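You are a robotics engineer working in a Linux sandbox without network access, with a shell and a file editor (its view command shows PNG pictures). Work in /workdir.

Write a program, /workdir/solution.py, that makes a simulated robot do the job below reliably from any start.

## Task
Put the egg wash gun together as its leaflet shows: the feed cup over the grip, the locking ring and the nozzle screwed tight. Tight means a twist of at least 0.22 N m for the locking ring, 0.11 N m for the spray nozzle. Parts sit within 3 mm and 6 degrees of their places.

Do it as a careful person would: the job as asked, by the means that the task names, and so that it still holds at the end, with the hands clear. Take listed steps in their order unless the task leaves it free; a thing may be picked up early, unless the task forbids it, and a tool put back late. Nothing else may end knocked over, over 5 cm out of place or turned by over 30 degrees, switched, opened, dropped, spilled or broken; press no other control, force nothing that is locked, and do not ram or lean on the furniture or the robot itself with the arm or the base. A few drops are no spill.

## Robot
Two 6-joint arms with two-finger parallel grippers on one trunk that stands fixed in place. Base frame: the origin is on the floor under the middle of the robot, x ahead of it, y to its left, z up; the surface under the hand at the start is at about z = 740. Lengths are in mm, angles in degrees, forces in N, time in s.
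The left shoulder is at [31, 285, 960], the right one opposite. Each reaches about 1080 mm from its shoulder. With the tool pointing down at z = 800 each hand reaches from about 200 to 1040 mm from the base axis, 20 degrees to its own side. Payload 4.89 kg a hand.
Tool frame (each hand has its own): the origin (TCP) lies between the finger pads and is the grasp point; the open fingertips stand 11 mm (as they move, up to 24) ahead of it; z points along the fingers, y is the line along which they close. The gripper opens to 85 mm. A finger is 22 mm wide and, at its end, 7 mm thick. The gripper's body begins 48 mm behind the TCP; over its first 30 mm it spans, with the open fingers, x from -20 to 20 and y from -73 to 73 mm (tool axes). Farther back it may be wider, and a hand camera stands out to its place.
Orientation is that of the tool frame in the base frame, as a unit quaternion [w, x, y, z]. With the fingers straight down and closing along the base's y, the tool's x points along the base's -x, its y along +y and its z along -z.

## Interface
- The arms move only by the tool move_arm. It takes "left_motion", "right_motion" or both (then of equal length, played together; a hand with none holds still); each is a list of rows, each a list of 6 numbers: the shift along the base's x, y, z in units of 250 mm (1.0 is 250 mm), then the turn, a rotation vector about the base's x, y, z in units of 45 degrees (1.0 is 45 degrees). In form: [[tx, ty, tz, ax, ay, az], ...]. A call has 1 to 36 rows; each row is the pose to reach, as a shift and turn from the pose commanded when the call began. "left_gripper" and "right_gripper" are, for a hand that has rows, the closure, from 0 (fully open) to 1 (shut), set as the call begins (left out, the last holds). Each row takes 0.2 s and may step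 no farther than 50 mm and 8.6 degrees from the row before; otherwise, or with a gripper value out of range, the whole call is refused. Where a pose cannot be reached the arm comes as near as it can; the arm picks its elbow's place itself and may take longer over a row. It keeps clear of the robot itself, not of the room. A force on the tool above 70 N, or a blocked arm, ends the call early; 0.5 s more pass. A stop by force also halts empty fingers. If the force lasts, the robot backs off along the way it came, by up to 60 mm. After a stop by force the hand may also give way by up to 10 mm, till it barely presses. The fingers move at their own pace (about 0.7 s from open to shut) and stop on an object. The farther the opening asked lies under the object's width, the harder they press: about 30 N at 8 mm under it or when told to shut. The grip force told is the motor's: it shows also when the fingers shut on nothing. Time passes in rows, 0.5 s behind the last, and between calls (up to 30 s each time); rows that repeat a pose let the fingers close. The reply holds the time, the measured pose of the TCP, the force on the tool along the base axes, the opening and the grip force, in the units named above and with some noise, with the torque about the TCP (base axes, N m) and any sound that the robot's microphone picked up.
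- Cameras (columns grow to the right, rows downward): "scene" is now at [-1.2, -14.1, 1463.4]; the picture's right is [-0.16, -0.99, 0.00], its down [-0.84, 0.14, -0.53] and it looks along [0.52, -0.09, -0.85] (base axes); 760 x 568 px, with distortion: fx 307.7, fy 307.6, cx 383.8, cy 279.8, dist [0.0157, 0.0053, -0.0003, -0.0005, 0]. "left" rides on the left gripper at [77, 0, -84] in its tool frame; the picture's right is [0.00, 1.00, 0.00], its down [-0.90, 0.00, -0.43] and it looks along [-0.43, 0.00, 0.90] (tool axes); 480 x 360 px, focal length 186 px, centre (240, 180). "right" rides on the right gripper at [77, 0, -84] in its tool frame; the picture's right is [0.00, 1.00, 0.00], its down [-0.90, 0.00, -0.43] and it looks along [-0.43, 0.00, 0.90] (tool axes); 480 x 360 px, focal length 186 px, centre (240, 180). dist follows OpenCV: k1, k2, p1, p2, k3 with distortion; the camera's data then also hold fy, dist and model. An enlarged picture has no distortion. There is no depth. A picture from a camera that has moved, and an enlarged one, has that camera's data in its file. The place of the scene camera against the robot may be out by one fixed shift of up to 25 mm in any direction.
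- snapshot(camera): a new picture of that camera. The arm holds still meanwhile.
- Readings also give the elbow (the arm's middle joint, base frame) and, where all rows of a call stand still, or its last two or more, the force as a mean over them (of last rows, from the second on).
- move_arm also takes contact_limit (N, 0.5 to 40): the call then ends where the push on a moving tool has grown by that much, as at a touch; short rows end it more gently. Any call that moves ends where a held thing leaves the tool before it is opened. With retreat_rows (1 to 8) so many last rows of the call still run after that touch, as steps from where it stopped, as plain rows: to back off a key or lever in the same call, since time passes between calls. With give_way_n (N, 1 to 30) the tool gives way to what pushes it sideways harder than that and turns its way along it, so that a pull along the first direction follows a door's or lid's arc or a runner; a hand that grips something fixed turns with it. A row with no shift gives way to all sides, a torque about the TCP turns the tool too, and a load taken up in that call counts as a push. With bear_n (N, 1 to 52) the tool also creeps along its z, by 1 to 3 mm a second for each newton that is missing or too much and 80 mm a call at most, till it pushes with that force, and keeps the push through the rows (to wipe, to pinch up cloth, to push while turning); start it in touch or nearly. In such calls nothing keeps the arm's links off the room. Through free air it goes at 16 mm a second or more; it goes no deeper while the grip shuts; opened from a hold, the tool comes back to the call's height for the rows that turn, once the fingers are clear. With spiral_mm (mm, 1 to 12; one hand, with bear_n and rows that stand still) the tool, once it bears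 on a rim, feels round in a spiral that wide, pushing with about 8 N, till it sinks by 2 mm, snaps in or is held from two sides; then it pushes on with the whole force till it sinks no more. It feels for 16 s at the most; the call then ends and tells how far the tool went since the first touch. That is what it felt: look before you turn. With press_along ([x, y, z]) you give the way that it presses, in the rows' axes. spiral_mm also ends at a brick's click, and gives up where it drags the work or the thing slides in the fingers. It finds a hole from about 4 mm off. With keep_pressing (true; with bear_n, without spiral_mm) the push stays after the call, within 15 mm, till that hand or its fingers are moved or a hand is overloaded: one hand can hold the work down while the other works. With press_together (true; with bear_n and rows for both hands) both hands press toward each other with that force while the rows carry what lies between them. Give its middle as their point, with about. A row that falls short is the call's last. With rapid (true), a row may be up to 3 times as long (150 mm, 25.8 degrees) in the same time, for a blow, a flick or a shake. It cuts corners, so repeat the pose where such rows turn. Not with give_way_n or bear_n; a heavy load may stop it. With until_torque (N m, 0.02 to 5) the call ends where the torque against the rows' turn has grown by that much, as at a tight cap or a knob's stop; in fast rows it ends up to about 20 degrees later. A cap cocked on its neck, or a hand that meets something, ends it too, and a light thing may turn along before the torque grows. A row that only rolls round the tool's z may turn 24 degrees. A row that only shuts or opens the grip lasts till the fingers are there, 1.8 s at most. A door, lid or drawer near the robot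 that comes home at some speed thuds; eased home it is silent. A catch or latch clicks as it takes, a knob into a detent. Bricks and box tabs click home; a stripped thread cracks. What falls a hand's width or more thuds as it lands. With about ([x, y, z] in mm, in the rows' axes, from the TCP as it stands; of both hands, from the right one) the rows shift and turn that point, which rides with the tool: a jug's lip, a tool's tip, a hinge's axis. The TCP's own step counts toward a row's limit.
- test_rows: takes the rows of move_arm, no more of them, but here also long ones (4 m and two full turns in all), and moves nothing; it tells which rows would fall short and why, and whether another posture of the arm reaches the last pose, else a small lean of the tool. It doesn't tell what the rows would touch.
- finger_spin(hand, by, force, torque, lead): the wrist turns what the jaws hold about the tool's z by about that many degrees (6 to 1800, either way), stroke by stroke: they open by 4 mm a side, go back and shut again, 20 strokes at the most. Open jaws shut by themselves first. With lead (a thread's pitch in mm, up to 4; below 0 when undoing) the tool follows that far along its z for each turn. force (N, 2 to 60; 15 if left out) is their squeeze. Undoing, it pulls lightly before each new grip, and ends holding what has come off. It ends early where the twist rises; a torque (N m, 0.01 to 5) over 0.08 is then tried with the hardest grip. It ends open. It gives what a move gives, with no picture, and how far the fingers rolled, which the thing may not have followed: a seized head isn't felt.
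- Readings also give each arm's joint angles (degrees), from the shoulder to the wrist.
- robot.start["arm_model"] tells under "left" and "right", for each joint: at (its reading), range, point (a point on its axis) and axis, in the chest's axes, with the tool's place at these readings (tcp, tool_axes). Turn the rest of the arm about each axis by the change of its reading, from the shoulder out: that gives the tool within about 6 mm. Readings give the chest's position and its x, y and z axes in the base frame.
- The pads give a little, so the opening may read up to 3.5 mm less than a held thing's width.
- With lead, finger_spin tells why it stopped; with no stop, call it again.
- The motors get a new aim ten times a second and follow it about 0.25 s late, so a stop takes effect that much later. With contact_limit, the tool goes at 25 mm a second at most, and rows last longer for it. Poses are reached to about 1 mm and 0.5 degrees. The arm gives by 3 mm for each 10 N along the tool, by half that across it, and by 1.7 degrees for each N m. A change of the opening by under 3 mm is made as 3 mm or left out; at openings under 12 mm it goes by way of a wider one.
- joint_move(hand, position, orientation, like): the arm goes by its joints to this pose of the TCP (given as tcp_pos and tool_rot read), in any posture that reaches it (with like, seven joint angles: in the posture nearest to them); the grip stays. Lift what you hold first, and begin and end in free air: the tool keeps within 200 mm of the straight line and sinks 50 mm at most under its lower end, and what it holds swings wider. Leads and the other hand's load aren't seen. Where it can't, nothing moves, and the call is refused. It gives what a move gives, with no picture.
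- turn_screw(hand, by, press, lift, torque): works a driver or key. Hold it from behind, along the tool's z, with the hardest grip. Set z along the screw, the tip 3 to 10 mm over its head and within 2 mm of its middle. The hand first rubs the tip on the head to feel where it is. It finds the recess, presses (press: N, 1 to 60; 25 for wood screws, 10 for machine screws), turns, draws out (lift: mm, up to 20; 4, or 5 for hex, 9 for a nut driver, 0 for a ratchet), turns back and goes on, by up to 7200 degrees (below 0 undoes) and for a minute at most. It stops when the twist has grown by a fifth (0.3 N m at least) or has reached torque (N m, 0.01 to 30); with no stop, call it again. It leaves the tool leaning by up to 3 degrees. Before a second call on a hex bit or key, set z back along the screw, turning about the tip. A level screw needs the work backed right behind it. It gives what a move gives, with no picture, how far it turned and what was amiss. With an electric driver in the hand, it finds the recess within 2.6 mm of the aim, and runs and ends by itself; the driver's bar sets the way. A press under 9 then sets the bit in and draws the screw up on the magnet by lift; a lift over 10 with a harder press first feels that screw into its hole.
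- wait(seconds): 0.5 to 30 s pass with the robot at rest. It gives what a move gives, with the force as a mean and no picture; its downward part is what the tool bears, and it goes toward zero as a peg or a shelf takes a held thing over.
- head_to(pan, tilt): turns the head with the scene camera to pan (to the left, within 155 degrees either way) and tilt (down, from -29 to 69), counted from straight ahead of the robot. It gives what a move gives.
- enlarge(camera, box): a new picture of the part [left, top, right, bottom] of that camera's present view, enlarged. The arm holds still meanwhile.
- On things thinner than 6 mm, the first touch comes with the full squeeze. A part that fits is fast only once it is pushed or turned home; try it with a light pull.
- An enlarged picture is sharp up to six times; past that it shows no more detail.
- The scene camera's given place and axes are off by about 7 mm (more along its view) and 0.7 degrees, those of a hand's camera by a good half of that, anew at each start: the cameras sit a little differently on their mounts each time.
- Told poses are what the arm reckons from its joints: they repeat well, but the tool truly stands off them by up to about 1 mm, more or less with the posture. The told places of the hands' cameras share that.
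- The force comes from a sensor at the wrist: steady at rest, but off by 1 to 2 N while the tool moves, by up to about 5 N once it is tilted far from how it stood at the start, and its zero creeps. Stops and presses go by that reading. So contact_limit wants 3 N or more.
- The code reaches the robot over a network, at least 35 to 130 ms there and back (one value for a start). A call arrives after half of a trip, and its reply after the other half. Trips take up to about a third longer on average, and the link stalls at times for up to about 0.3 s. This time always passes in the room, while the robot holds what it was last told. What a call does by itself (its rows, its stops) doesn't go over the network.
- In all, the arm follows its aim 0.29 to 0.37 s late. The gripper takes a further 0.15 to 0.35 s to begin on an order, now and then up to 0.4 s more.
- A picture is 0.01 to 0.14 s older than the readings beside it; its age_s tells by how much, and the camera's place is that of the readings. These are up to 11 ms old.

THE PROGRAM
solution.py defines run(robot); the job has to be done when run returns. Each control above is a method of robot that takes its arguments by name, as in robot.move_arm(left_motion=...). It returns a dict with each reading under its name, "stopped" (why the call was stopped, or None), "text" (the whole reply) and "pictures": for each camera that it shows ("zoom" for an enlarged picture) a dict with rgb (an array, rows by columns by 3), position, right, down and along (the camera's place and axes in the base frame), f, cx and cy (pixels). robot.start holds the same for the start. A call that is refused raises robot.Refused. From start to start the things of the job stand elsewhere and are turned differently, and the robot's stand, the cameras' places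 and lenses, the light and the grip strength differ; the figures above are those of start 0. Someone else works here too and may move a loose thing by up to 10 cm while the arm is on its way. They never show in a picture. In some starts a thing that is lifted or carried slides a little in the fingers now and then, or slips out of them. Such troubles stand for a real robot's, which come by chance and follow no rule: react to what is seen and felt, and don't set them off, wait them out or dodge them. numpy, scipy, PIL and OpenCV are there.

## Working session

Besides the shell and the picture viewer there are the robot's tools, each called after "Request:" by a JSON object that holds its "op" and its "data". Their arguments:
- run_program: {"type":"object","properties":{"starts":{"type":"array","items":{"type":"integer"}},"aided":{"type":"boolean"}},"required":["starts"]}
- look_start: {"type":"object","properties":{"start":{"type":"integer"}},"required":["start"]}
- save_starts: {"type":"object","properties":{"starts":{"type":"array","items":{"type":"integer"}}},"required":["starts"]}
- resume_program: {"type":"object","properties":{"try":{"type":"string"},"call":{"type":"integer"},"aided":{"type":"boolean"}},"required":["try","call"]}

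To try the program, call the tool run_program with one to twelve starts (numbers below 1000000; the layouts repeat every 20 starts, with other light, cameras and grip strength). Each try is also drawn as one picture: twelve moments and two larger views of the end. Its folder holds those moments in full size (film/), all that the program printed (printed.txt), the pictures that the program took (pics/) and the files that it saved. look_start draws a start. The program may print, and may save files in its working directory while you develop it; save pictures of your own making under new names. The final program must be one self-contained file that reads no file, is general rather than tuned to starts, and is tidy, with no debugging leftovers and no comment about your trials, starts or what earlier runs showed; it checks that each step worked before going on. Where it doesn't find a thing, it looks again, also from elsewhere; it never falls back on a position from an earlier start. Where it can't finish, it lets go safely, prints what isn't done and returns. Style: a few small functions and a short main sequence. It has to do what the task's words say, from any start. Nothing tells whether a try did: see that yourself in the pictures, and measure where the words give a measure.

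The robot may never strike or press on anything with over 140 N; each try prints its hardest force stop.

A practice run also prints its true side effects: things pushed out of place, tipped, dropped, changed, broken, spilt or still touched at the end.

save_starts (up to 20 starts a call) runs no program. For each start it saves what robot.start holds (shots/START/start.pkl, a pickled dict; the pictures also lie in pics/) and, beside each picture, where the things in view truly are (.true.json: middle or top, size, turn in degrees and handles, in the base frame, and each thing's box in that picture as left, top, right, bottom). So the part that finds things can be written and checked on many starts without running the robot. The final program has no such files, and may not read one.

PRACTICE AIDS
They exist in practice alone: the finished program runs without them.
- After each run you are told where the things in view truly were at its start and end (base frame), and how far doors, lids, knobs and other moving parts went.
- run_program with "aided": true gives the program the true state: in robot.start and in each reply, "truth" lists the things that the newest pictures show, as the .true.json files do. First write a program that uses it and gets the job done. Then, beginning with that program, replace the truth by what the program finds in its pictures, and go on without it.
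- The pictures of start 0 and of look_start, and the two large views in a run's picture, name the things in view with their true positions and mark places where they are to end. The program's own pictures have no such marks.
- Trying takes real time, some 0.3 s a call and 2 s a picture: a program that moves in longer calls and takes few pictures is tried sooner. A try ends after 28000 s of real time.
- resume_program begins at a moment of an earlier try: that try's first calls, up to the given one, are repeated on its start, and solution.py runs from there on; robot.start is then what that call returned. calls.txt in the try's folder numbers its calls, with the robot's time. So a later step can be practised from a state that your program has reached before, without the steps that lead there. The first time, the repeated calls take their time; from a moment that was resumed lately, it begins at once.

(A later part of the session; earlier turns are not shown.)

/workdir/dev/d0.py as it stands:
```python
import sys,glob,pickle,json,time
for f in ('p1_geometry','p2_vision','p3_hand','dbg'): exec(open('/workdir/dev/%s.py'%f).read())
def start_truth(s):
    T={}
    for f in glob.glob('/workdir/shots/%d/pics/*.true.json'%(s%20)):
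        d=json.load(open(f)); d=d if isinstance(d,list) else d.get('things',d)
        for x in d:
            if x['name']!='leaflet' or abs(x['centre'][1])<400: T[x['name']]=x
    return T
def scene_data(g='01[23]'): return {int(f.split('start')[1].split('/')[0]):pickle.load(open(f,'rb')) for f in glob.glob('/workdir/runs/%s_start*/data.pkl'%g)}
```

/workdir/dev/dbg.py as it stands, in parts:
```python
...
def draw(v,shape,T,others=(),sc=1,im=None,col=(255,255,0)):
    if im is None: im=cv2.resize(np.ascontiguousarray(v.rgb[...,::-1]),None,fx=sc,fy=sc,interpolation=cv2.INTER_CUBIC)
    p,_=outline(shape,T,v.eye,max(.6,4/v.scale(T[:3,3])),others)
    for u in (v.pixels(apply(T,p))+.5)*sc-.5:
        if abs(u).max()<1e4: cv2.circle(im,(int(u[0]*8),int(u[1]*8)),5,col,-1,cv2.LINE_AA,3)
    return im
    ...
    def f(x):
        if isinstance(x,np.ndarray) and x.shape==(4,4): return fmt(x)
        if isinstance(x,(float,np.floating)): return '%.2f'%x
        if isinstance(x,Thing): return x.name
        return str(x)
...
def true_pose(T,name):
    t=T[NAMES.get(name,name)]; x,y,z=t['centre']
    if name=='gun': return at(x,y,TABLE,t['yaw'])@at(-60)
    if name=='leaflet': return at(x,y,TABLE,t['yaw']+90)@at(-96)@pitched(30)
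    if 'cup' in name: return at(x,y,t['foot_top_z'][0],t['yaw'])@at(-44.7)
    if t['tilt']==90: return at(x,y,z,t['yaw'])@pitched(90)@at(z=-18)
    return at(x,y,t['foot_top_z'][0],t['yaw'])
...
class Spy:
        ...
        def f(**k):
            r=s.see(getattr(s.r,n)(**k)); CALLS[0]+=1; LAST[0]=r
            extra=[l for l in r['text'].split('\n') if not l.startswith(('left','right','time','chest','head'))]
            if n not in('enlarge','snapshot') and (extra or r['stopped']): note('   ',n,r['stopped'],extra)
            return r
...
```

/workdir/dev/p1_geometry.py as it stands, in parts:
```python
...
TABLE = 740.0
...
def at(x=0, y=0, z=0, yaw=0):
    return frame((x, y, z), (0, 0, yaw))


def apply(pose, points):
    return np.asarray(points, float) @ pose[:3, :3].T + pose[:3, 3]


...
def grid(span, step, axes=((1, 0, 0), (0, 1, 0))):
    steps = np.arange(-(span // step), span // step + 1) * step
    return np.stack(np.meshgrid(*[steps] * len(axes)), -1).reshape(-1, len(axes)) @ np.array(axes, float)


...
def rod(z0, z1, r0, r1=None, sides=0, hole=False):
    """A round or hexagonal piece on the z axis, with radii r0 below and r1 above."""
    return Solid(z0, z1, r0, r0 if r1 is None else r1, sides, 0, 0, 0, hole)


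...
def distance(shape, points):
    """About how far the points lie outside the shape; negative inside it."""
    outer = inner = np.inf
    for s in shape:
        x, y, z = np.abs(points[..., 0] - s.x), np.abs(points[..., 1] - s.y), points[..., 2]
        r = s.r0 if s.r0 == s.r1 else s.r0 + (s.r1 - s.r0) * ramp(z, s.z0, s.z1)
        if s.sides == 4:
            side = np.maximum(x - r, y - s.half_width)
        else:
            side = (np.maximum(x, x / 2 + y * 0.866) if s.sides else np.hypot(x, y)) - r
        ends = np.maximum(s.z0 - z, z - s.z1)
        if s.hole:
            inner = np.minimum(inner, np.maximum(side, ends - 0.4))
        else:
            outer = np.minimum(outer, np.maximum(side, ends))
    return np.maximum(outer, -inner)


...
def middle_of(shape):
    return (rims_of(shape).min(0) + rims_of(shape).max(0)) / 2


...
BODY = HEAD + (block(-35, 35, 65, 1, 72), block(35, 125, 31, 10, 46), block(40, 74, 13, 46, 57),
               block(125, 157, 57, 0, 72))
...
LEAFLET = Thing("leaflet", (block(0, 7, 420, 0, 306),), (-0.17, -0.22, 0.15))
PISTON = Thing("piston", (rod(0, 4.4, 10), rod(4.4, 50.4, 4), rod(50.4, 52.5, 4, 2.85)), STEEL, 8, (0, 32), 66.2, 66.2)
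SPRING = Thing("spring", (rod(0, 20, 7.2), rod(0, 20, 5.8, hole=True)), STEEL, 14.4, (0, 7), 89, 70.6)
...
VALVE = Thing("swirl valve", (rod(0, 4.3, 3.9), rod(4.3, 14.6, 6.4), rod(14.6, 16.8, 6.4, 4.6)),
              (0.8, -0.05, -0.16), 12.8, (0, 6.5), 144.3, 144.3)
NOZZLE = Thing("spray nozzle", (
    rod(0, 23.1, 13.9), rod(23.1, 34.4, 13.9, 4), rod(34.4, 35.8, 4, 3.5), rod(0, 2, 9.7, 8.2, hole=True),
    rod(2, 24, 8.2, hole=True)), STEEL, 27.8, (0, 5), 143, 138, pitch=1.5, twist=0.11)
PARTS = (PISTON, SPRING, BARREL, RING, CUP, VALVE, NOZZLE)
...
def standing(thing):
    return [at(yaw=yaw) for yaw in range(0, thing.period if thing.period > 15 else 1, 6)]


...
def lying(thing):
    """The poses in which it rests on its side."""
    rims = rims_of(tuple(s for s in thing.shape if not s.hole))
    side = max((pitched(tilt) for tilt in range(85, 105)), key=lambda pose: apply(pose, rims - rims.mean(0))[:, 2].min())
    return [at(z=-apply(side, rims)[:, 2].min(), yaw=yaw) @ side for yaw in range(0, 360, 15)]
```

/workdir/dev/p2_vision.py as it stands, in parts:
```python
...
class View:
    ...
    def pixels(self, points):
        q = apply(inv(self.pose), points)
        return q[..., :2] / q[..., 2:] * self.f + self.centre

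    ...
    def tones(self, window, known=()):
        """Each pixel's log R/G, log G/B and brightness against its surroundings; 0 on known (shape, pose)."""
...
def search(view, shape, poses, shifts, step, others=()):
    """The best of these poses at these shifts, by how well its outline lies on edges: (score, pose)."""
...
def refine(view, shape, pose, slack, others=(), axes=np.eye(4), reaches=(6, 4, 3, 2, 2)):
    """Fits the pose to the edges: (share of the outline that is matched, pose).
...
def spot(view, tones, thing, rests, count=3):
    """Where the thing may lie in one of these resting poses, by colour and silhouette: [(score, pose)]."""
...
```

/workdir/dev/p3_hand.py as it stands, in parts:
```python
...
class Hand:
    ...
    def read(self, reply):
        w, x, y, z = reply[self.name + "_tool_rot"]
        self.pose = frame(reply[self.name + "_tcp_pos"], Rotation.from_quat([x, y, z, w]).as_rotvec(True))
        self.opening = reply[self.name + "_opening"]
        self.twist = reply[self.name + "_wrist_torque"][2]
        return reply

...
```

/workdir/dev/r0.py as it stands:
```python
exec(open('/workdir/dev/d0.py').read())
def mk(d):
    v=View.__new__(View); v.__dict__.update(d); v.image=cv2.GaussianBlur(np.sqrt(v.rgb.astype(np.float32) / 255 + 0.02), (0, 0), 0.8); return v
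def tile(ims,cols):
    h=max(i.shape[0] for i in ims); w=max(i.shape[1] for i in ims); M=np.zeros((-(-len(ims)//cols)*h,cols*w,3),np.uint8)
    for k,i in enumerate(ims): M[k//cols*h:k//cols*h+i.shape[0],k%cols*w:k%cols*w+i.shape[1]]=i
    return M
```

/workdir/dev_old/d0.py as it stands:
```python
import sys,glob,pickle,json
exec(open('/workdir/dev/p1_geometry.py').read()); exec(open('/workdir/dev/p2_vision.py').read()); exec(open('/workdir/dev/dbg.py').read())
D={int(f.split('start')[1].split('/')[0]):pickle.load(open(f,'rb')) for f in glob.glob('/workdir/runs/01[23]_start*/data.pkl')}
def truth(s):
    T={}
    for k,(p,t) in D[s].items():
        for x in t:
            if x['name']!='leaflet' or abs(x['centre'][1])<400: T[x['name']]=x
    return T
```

```bash
cd /workdir; grep -h "mount\| gun " runs/015_start4*/log.txt | cut -c1-150 | awk 'NR%3!=1' | head -40; grep -h " cal " runs/015_start4*/log.txt | awk '{print $4}' | sort | head -12 | tr '\n' ' '
cat > dev/r1.py <<'E'
exec(open('/workdir/dev/r0.py').read())
D=scene_data('015')
for s in sorted(D):
    t0=time.time(); C={p:[] for p in PARTS}; T=D[s]['raster'][-1][1]
    known=[(BODY,true_pose(T,'gun')),(LEAFLET.shape,true_pose(T,'leaflet'))]
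    for k,(d,_) in enumerate(D[s]['raster']):
        v=mk(d); tn=v.tones(140,known)
        for p in PARTS:
            for sc,P in spot(v,tn,p,lying(p) if p is NOZZLE else standing(p)):
                m=apply(P,middle_of(p.shape))
                ds={q.name:norm((m-apply(true_pose(T,q.name),middle_of(q.shape)))[:2]) for q in PARTS}; n=min(ds,key=ds.get)
                C[p].append((sc,n if ds[n]<25 else '-',ds[n],k))
    line=''
    for p in PARTS:
        g=[c for c in C[p] if c[1]==p.name]; o=[c for c in C[p] if c[1] not in(p.name,'-')]; f=[c for c in C[p] if c[1]=='-']
        line+=' | %s %s o%s f%s'%(p.name.split()[-1][:4],'%.2f(%.0f)'%(max(g)[0],max(g)[2]) if g else 'NONE','%.2f'%max(o)[0]+max(o)[1].split()[-1][:3] if o else '','%.2f'%max(f)[0] if f else '')
    print(s,line,'%.0fs'%(time.time()-t0))
E
python3 dev/r1.py
```

```text
#6 gun 0.62 [475.41  29.41 740.  ] [  0.    0.  -35.5]
#22 mount [  2.82  -5.04   8.05  -0.14   0.62  -0.39 475.87  33.04] 0.30
#41 gun 0.59 [476.97  38.56 740.  ] [  0.     0.   -34.81]
#57 mount [ -1.66  -1.69  -1.29  -0.17  -0.57   0.22 475.98  34.53] 0.27
#6 gun 0.58 [464.82 -60.78 740.  ] [ 0.    0.   10.08]
#22 mount [ -1.52   1.31  -6.1   -0.06   0.21   0.08 462.96 -61.08] 0.25
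#41 gun 0.62 [461.81 -58.55 740.  ] [ 0.  0. 10.]
#57 mount [ -0.68   0.52  -4.05  -0.38  -0.03  -0.5  462.86 -60.87] 0.52
#6 gun 0.59 [586.58  15.64 740.  ] [  0.    0.  -61.7]
#22 mount [  0.08   6.74  -4.59  -0.29  -0.26  -0.07 591.36  14.78] 0.35
#41 gun 0.52 [585.71  15.35 740.  ] [  0.     0.   -60.38]
#57 mount [  0.65  -2.86  11.48  -0.24  -0.29   0.23 590.73  14.05] 0.24
#7 gun 0.75 [ 632.02 -226.27  740.  ] [  0.     0.   151.01]
#23 mount [   0.6    -3.57    1.7    -0.16    0.1    -0.18  630.25 -225.1 ] 0.24
#42 gun 0.72 [ 630.16 -224.34  740.  ] [  0.     0.   151.09]
#58 mount [  -0.45   -2.8    -6.7    -0.66    0.04   -0.54  629.64 -225.83] 0.21
#6 gun 0.50 [511.25   4.58 740.  ] [ 0.    0.   86.09]
#22 mount [ -2.92  -1.3  -10.59   0.04   0.15   0.02 504.45   1.61] 0.34
#41 gun 0.62 [508.32   6.83 740.  ] [ 0.    0.   86.01]
#57 mount [ -4.79  -0.44  -2.35   0.26   0.26   0.06 504.83   3.38] 0.27
#6 gun 0.66 [653.48  24.25 740.  ] [  0.     0.   -50.78]
#22 mount [  0.06  -3.22  -3.2   -0.06   0.25  -0.1  649.14  25.32] 0.12
#41 gun 0.61 [652.67  18.62 740.  ] [  -0.     -0.   -110.93]
#57 mount [  4.75  -0.55  -4.57  -0.09   0.38   0.01 649.78  25.69] 0.30
#6 gun 0.79 [445.87 -43.43 740.  ] [  0.     0.   120.58]
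#22 mount [  1.4    1.98   4.95  -0.3   -0.05   0.3  451.15 -41.61] 0.33
#41 gun 0.71 [451.03 -40.09 740.  ] [  0.     0.   120.72]
#57 mount [ -0.89  -0.55  -6.68  -0.53   0.19  -0.21 451.16 -41.16] 0.18
#7 gun 0.67 [579.39 -61.74 740.  ] [  -0.     -0.   -102.34]
#23 mount [ -0.28  -1.28   1.13   0.53  -0.31   0.29 576.1  -63.16] 0.27
#42 gun 0.69 [570.34 -66.21 740.  ] [  -0.     -0.   -102.58]
#58 mount [  3.05   2.92   3.05  -0.47  -0.01   0.06 577.1  -63.06] 0.23
#6 gun 0.63 [547.01 -76.8  740.  ] [ 0.    0.   59.34]
#22 mount [  2.74  -4.06   9.86   0.43  -0.06   0.33 545.48 -71.84] 0.15
#41 gun 0.83 [538.57 -70.81 740.  ] [ 0.    0.   59.48]
#57 mount [  0.99   1.68   6.12  -0.3   -0.17  -0.15 545.05 -70.41] 0.36
#6 gun 0.53 [556.02  80.29 740.  ] [ -0.    -0.   -96.66]
#22 mount [ -1.87  -2.54   3.74  -0.25   0.14  -0.12 556.38  78.12] 0.26
#41 gun 0.54 [559.14  76.99 740.  ] [ -0.    -0.   -97.97]
#57 mount [ -1.53  -2.17  -6.93  -0.47   0.3   -0.32 556.18  77.19] 0.19
0.64 0.65 0.74 0.80 0.80 0.81 0.83 0.83 0.83 0.83 0.84 0.84 40  | pist 0.68(1) o0.56spr f0.13 | spri 0.70(2) o0.25pis f0.16 | barr 0.75(2) o f0.33 | ring 0.85(2) o0.46bar f0.38 | cup 0.54(2) o0.34rin f0.48 | valv 0.53(1) o-0.00pis f | nozz 0.57(5) o0.43pis f0.43 14s
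41  | pist 0.64(1) o0.58spr f0.25 | spri 0.49(1) o0.30pis f0.27 | barr 0.72(1) o f0.29 | ring 0.78(2) o0.48noz f0.40 | cup 0.66(2) o0.32rin f0.41 | valv 0.68(1) o f | nozz 0.50(2) o0.52pis f0.45 15s
42  | pist 0.46(1) o0.55spr f0.10 | spri 0.78(1) o0.00rin f0.05 | barr 0.65(1) o f0.35 | ring 0.76(1) o0.43noz f0.42 | cup 0.70(2) o0.30noz f0.49 | valv 0.77(1) o f | nozz 0.53(11) o0.43pis f0.46 21s
43  | pist 0.57(0) o0.47spr f0.22 | spri 0.53(1) o0.00rin f0.23 | barr 0.78(1) o f0.25 | ring 0.83(1) o0.33cup f0.37 | cup 0.60(0) o0.45rin f0.47 | valv 0.63(0) o f0.02 | nozz 0.58(4) o0.48pis f0.43 18s
44  | pist 0.64(2) o0.39spr f0.21 | spri 0.53(0) o0.19pis f0.27 | barr 0.71(0) o f0.30 | ring 0.76(1) o0.15spr f0.44 | cup 0.55(2) o0.42rin f0.44 | valv 0.75(2) o f | nozz 0.52(5) o0.47pis f0.42 14s
45  | pist 0.73(1) o0.63spr f0.14 | spri 0.71(1) o0.18pis f0.18 | barr 0.79(1) o f0.32 | ring 0.76(1) o0.45noz f0.42 | cup 0.51(1) o0.34rin f0.45 | valv 0.18(0) o f-0.00 | nozz 0.58(3) o0.48pis f0.39 15s
46  | pist 0.68(2) o0.55spr f0.23 | spri 0.63(2) o f0.06 | barr 0.80(1) o f0.20 | ring 0.76(1) o0.43noz f0.49 | cup 0.63(0) o0.35rin f0.48 | valv 0.50(2) o f | nozz 0.61(2) o0.43pis f0.44 14s
47  | pist 0.66(1) o0.37spr f0.19 | spri 0.42(1) o f0.14 | barr 0.84(2) o f0.30 | ring 0.77(1) o0.48bar f0.37 | cup 0.66(0) o f0.47 | valv 0.67(2) o f | nozz 0.48(7) o0.55pis f0.48 16s
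48  | pist 0.67(1) o0.53spr f0.30 | spri NONE o0.19pis f0.33 | barr 0.69(1) o f0.30 | ring 0.73(2) o0.52noz f0.38 | cup 0.58(2) o0.46rin f0.49 | valv 0.57(0) o f | nozz 0.51(8) o0.43pis f0.41 14s
49  | pist 0.70(1) o0.47spr f0.25 | spri 0.50(1) o0.11pis f0.21 | barr 0.59(2) o f0.27 | ring 0.73(1) o0.47noz f0.36 | cup 0.59(2) o0.27bar f0.47 | valv 0.67(0) o f | nozz 0.59(3) o0.43pis f0.42 18s
```

```bash
cd /workdir; cat > dev/r2.py <<'E'
exec(open('/workdir/dev/r0.py').read())
D=scene_data('015'); ims=[]
for s in sorted(D):
    T=D[s]['raster'][-1][1]
    known=[(BODY,true_pose(T,'gun')),(LEAFLET.shape,true_pose(T,'leaflet'))]
    V=[mk(d) for d,_ in D[s]['raster']]
    for p in (PISTON,SPRING,VALVE,NOZZLE):
        m=apply(true_pose(T,p.name),middle_of(p.shape))
        vs=sorted(V,key=lambda v:norm(v.pixels(m)-v.middle))[:2]
        for v in vs:
            c=tuple(map(float,v.pixels(m))); im=cv2.getRectSubPix(np.ascontiguousarray(v.rgb[...,::-1]),(64,64),c)
            ims.append(cv2.resize(im,None,fx=1.4,fy=1.4,interpolation=cv2.INTER_CUBIC))
            tn=v.tones(140,known); t=np.uint8(np.clip(128+tn[...,::-1]*250,0,255)); ims.append(cv2.resize(cv2.getRectSubPix(t,(64,64),c),None,fx=1.4,fy=1.4))
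cv2.imwrite('m.png',tile(ims,16))
E
python3 dev/r2.py
```

```text
(no output)
```

View /workdir/m.png

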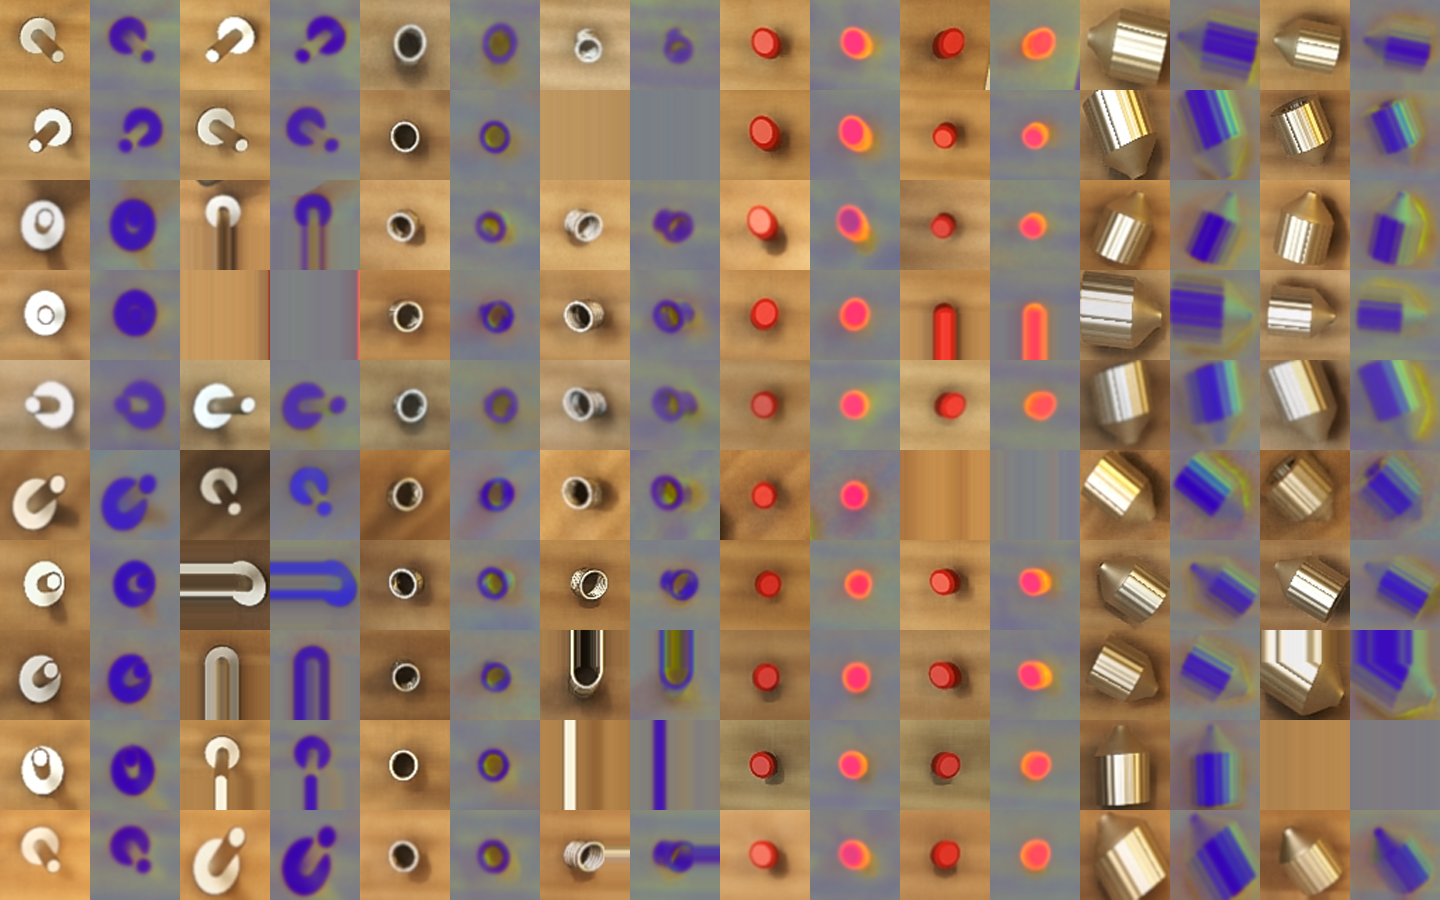

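```bash
cd /workdir; cat > dev/r1.py <<'E'
exec(open('/workdir/dev/r0.py').read())
import multiprocessing as mp
cv2.setNumThreads(1)
D=scene_data('015')
def one(s):
    t0=time.time(); C={p.name:[] for p in PARTS}; T=D[s]['raster'][-1][1]
    known=[(BODY,true_pose(T,'gun')),(LEAFLET.shape,true_pose(T,'leaflet'))]
    for k,(d,_) in enumerate(D[s]['raster']):
        v=mk(d); tn=v.tones(140,known)
        for p in PARTS:
            rests=lying(p) if p is NOZZLE else standing(p)
            for sc,P in spot(v,tn,p,rests,4):
                mid=middle_of(p.shape); m=apply(P,mid)
                if sc<.1: continue
                poses=[at(*(m-apply(r,mid))[:2],TABLE)@r for r in rests]
                e,P=search(v,p.shape,poses,grid(10,1.2),1.2)
                q,P=refine(v,p.shape,P,(3,3,0,0,0,8*(len(rests)>1)),reaches=(3,2,2))
                e2,P=search(v,p.shape,[P],grid(.4,.4),1.2)
                m=apply(P,mid)
                ds={q.name:norm((m-apply(true_pose(T,q.name),middle_of(q.shape)))[:2]) for q in PARTS}; n=min(ds,key=ds.get)
                C[p.name].append((sc,e,q,e2,n if ds[n]<25 else '-',ds[n],k,P))
    return C,time.time()-t0
with mp.Pool(2) as pool: R=dict(zip(sorted(D),pool.map(one,sorted(D))))
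pickle.dump(R,open('dev/R.pkl','wb'))
E
cat > dev/r3.py <<'E'
exec(open('/workdir/dev/r0.py').read())
R=pickle.load(open('dev/R.pkl','rb'))
for tag,f in (('e2',lambda c:c[3]),('q',lambda c:c[2]),('sc*e2',lambda c:np.sqrt(c[0]*c[3])),('all',lambda c:(c[0]*c[3]*c[2])**(1/3))):
  print(tag)
  for s,(C,t) in R.items():
    line=''
    for p in PARTS:
        cs=[(f(c),c[4],c[5]) for c in C[p.name]]
        g=[c for c in cs if c[1]==p.name]; o=[c for c in cs if c[1] not in(p.name,'-')]; ff=[c for c in cs if c[1]=='-']
        line+='|%s %s %s %s'%(p.name.split()[-1][:3],'%2.0f(%.0f)'%(100*max(g)[0],max(g)[2]) if g else 'NONE ','%2.0f'%(100*max(o)[0])+max(o)[1].split()[-1][:1] if o else '   ','%2.0f'%(100*max(ff)[0]) if ff else '  ')
    print(s,line,'%.0fs'%t)
E
OMP_NUM_THREADS=1 python3 dev/r1.py; python3 dev/r3.py
```

```text
e2
40 |pis 65(1) 33s  9|spr 60(2) 37p 12|bar 54(2)     17|rin 56(3) 21b 20|cup 49(3) 13r 25|val 65(1)       |noz 32(14) 33r 36 46s
41 |pis 67(0) 39s 16|spr 74(1) 33p 13|bar 57(1)     14|rin 66(1) 14c 23|cup 42(3) 20r 26|val 66(1)       |noz 31(8) 40c 36 44s
42 |pis 70(1) 27s 11|spr 52(0)       |bar 53(1)     17|rin 52(0) 19n 21|cup 47(1) 18p 25|val 60(0)       |noz 33(6) 30r 42 60s
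43 |pis 69(0) 22s 28|spr 49(0)     21|bar 54(1)     15|rin 60(1) 18c 20|cup 41(2) 17r 23|val 66(0)       |noz 26(5) 27r 39 51s
44 |pis 65(0) 18s 17|spr 42(1) 37p 11|bar 49(0)     16|rin 50(1) 11s 21|cup 47(3) 18r 30|val 55(2)       |noz 36(4) 43c 33 40s
45 |pis 65(0) 23s 26|spr 54(0) 40p 14|bar 50(1)     18|rin 52(2) 23b 19|cup 42(4) 21v 26|val 57(0)       |noz 28(4) 35p 38 46s
46 |pis 72(2) 22s 13|spr 49(2)       |bar 54(1)     12|rin 52(1) 18n 22|cup 49(1) 13r 26|val 61(2)       |noz 34(10) 34p 36 42s
47 |pis 71(0) 39s 11|spr 51(0)      8|bar 55(1)     16|rin 64(1) 25b 22|cup 49(1)     28|val 64(1)       |noz 34(13) 40c 39 52s
48 |pis 71(1) 45s 24|spr 77(1) 38p 21|bar 49(1)     14|rin 60(2) 20n 22|cup 46(1) 19r 29|val 63(0)       |noz 36(13) 35c 37 50s
49 |pis 64(0) 28s 11|spr 46(1) 32p 14|bar 49(1)     16|rin 62(1) 20c 22|cup 43(1) 14b 28|val 54(0)       |noz 34(13) 31c 38 58s
q
40 |pis 93(0) 48s  9|spr 83(2) 51p 32|bar 85(0)     21|rin 83(2) 27b 25|cup 65(3) 24r 41|val 95(1)       |noz 79(1) 57r 63 46s
41 |pis 95(0) 61n 26|spr 93(1) 40p 26|bar 88(1)     17|rin 98(1) 16n 26|cup 64(1) 19r 34|val 98(1)       |noz 54(8) 60r 58 44s
42 |pis 96(1) 51n 20|spr 83(0)       |bar 90(1)     25|rin 82(0) 20n 33|cup 67(1) 15n 36|val 95(1)       |noz 50(15) 58r 65 60s
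43 |pis 100(0) 49s 39|spr 87(0)     32|bar 88(1)     27|rin 86(1) 36c 35|cup 64(2) 21r 29|val 100(0)       |noz 55(5) 49r 55 51s
44 |pis 91(0) 32s 34|spr 82(1) 45p 14|bar 91(0)     21|rin 91(1) 20s 39|cup 59(3) 19r 36|val 100(0)       |noz 51(4) 58c 51 40s
45 |pis 95(0) 44s 40|spr 81(0) 55p 15|bar 82(0)     23|rin 82(0) 36b 35|cup 61(1) 20v 26|val 100(0)       |noz 50(11) 56b 62 46s
46 |pis 97(2) 42s 29|spr 77(2)       |bar 89(1)     22|rin 81(1) 29n 44|cup 70(2) 20r 32|val 100(2)       |noz 78(1) 57b 56 42s
47 |pis 94(0) 51s 14|spr 87(0)      8|bar 88(1)     21|rin 97(1) 33b 41|cup 72(0)     37|val 98(1)       |noz 60(5) 54s 59 52s
48 |pis 97(1) 56s 31|spr 100(1) 51p 28|bar 89(1)     16|rin 90(2) 30n 31|cup 75(1) 30r 32|val 100(0)       |noz 68(13) 73c 72 50s
49 |pis 91(0) 46s 26|spr 75(1) 51p 27|bar 81(0)     22|rin 94(1) 35c 36|cup 80(1) 26b 40|val 93(0)       |noz 50(13) 62c 60 58s
sc*e2
40 |pis 64(1) 43s 11|spr 56(2) 29p 13|bar 64(2)     21|rin 69(3) 31b 25|cup 51(3) 21r 34|val 59(1)       |noz 43(14) 36p 37 46s
41 |pis 62(0) 46s 14|spr 60(1) 32p 17|bar 64(1)     20|rin 72(1) 24n 26|cup 52(3) 23r 31|val 63(1)       |noz 39(8) 42p 35 44s
42 |pis 57(1) 39s 13|spr 59(1)       |bar 59(1)     19|rin 62(0) 27n 27|cup 57(1) 24p 31|val 65(1)       |noz 42(13) 35p 37 60s
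43 |pis 62(0) 32s 20|spr 51(0)     19|bar 62(1)     17|rin 68(1) 24c 27|cup 50(2) 28r 30|val 64(0)       |noz 38(5) 33p 35 51s
44 |pis 65(2) 27s 17|spr 47(1) 26p 17|bar 59(0)     20|rin 62(1) 13s 26|cup 51(3) 27r 31|val 64(2)       |noz 43(4) 35p 36 40s
45 |pis 69(0) 38s 18|spr 62(0) 27p 15|bar 59(0)     24|rin 63(2) 32b 25|cup 46(4) 24v 31|val 32(0)       |noz 37(11) 39p 35 46s
46 |pis 70(2) 35s 14|spr 55(2)       |bar 57(2)     15|rin 63(1) 28b 29|cup 56(1) 22r 33|val 55(2)       |noz 46(10) 37p 37 42s
47 |pis 68(0) 29s 12|spr 47(0)     11|bar 66(1)     20|rin 70(1) 35b 28|cup 57(1)     34|val 65(1)       |noz 40(5) 42p 38 52s
48 |pis 69(1) 49s 23|spr 47(1) 27p 27|bar 58(1)     17|rin 64(2) 28n 29|cup 52(1) 27r 35|val 60(0)       |noz 43(13) 33p 37 50s
49 |pis 65(0) 36s 16|spr 48(1) 19p 17|bar 52(0)     17|rin 67(1) 28n 25|cup 49(1) 19b 32|val 60(0)       |noz 45(13) 36p 35 58s
all
40 |pis 72(0) 42s 10|spr 63(2) 35p 17|bar 69(2)     20|rin 72(3) 30b 25|cup 56(3) 21r 30|val 69(1)       |noz 45(14) 38p 44 46s
41 |pis 72(0) 46s 17|spr 70(1) 34p 17|bar 71(1)     19|rin 80(1) 21n 26|cup 54(3) 20r 32|val 72(1)       |noz 44(8) 43p 39 44s
42 |pis 67(1) 40s 15|spr 65(1)       |bar 68(1)     19|rin 67(0) 24n 28|cup 60(1) 14n 32|val 73(1)       |noz 43(13) 38p 43 60s
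43 |pis 73(0) 37s 23|spr 61(0)     22|bar 70(1)     20|rin 73(1) 28c 27|cup 53(2) 23r 29|val 74(0)       |noz 43(5) 34p 40 51s
44 |pis 72(2) 28s 19|spr 57(1) 31p 14|bar 66(0)     19|rin 70(1) 15s 29|cup 53(3) 23r 32|val 71(2)       |noz 46(4) 40s 36 40s
45 |pis 75(0) 40s 23|spr 68(0) 34p 15|bar 66(0)     18|rin 67(2) 32b 28|cup 49(1) 22v 27|val 47(0)       |noz 41(11) 39p 39 46s
46 |pis 78(2) 37s 17|spr 62(2)       |bar 65(2)     16|rin 68(1) 28b 32|cup 59(1) 21r 32|val 67(2)       |noz 49(1) 34p 40 42s
47 |pis 76(0) 34s 12|spr 57(0)     10|bar 72(1)     18|rin 78(1) 34b 31|cup 58(1)     33|val 74(1)       |noz 45(5) 38s 43 52s
48 |pis 77(1) 51s 25|spr 60(1) 33p 27|bar 67(1)     14|rin 72(2) 28n 30|cup 52(1) 28r 27|val 71(0)       |noz 50(13) 34p 41 50s
49 |pis 73(0) 39s 19|spr 56(1) 26p 20|bar 60(0)     17|rin 69(1) 30c 28|cup 56(1) 21b 34|val 68(0)       |noz 46(13) 39p 38 58s
```

```bash
cd /workdir; cat > dev/r4.py <<'E'
exec(open('/workdir/dev/r0.py').read())
R=pickle.load(open('dev/R.pkl','rb')); D=scene_data('015'); ims=[]
for s,(C,t) in R.items():
    T=D[s]['raster'][-1][1]
    for c in sorted([c for c in C[NOZZLE.name] if c[4]==NOZZLE.name],key=lambda c:-c[3])[:2]:
        v=mk(D[s]['raster'][c[6]][0]); G=true_pose(T,NOZZLE.name)
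        im=draw(v,NOZZLE.shape,c[7],sc=3); im=draw(v,NOZZLE.shape,G,sc=3,im=im,col=(0,0,255))
        ims.append(cv2.getRectSubPix(im,(260,240),tuple(map(float,v.pixels(apply(G,(0,0,18)))*3))))
cv2.imwrite('m.png',tile(ims,5))
E
python3 dev/r4.py
```

```text
(no output)
```

View /workdir/m.png

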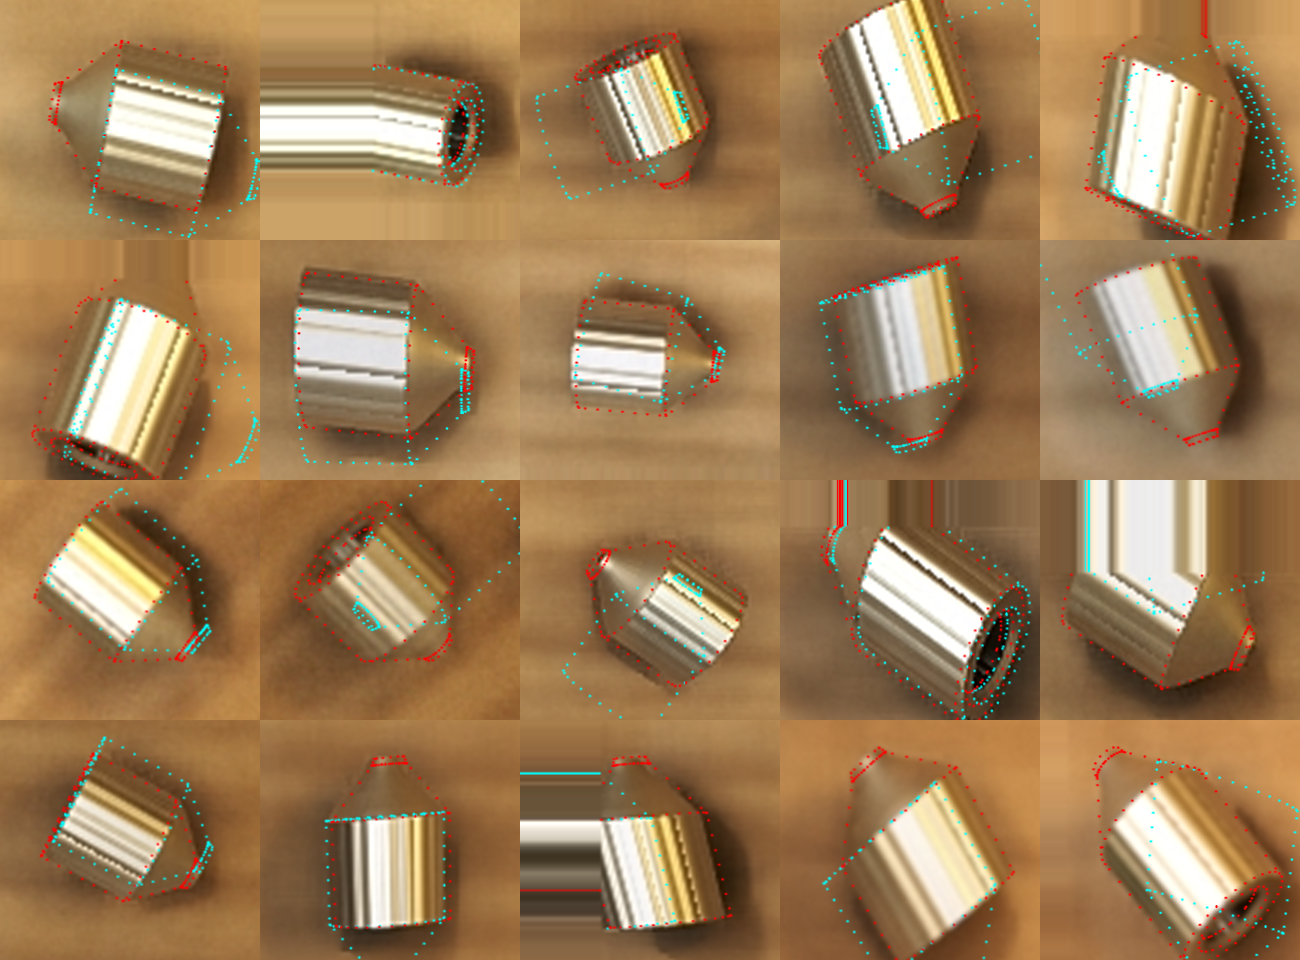

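```bash
cd /workdir; python3 - <<'E'
s=open('dev/p1_geometry.py').read()
s=s.replace("if s.sides else np.hypot(x, y)) - r","if s.sides == 6 else np.hypot(x, y)) - r")
s=s.replace("rod(0, 23.1, 13.9), rod(23.1","rod(0, 23.1, 13.8, sides=24), rod(23.1")
s=s.replace('A round or hexagonal piece','A round, hexagonal or fluted piece')
open('dev/p1_geometry.py','w').write(s)
s=open('dev/r1.py').read().replace("for p in PARTS:\n            rests","for p in PARTS[-1:]:\n            rests")
open('dev/r1.py','w').write(s)
s=open('dev/r3.py').read().replace("for p in PARTS:","for p in PARTS[-1:]:").replace("    print(s,line,'%.0fs'%t)","    print(s,line,end='')")
open('dev/r3.py','w').write(s)
E
OMP_NUM_THREADS=1 python3 dev/r1.py; python3 dev/r3.py; python3 dev/r4.py
```

```text
e2
40 |noz 36(5) 23r 2741 |noz 31(5) 34c 3242 |noz 35(13) 28p 3943 |noz 30(5) 22r 3244 |noz 35(1) 36b 3045 |noz 34(14) 31b 2546 |noz 37(2) 27p 2747 |noz 37(5) 31p 2748 |noz 38(12) 32p 4149 |noz 37(13) 36c 33q
40 |noz 61(7) 40s 4141 |noz 59(5) 39c 4542 |noz 55(13) 39r 3443 |noz 60(4) 35r 4044 |noz 57(1) 51b 3845 |noz 56(14) 40b 3946 |noz 69(1) 51b 4147 |noz 60(5) 40c 3848 |noz 59(12) 59c 4049 |noz 56(3) 45c 41sc*e2
40 |noz 45(14) 28r 3141 |noz 39(5) 35s 3242 |noz 43(13) 30p 3443 |noz 41(5) 27p 3344 |noz 43(1) 29p 3645 |noz 38(3) 31p 2946 |noz 45(2) 32p 3047 |noz 42(5) 39p 3548 |noz 44(12) 40p 3149 |noz 47(13) 29p 31all
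40 |noz 48(5) 31s 3341 |noz 45(5) 28p 3542 |noz 44(13) 27p 3343 |noz 45(4) 26p 3344 |noz 47(1) 31b 3145 |noz 43(14) 32b 3146 |noz 51(2) 29b 3147 |noz 47(5) 35p 3248 |noz 49(12) 35p 3349 |noz 48(13) 28p 30
```

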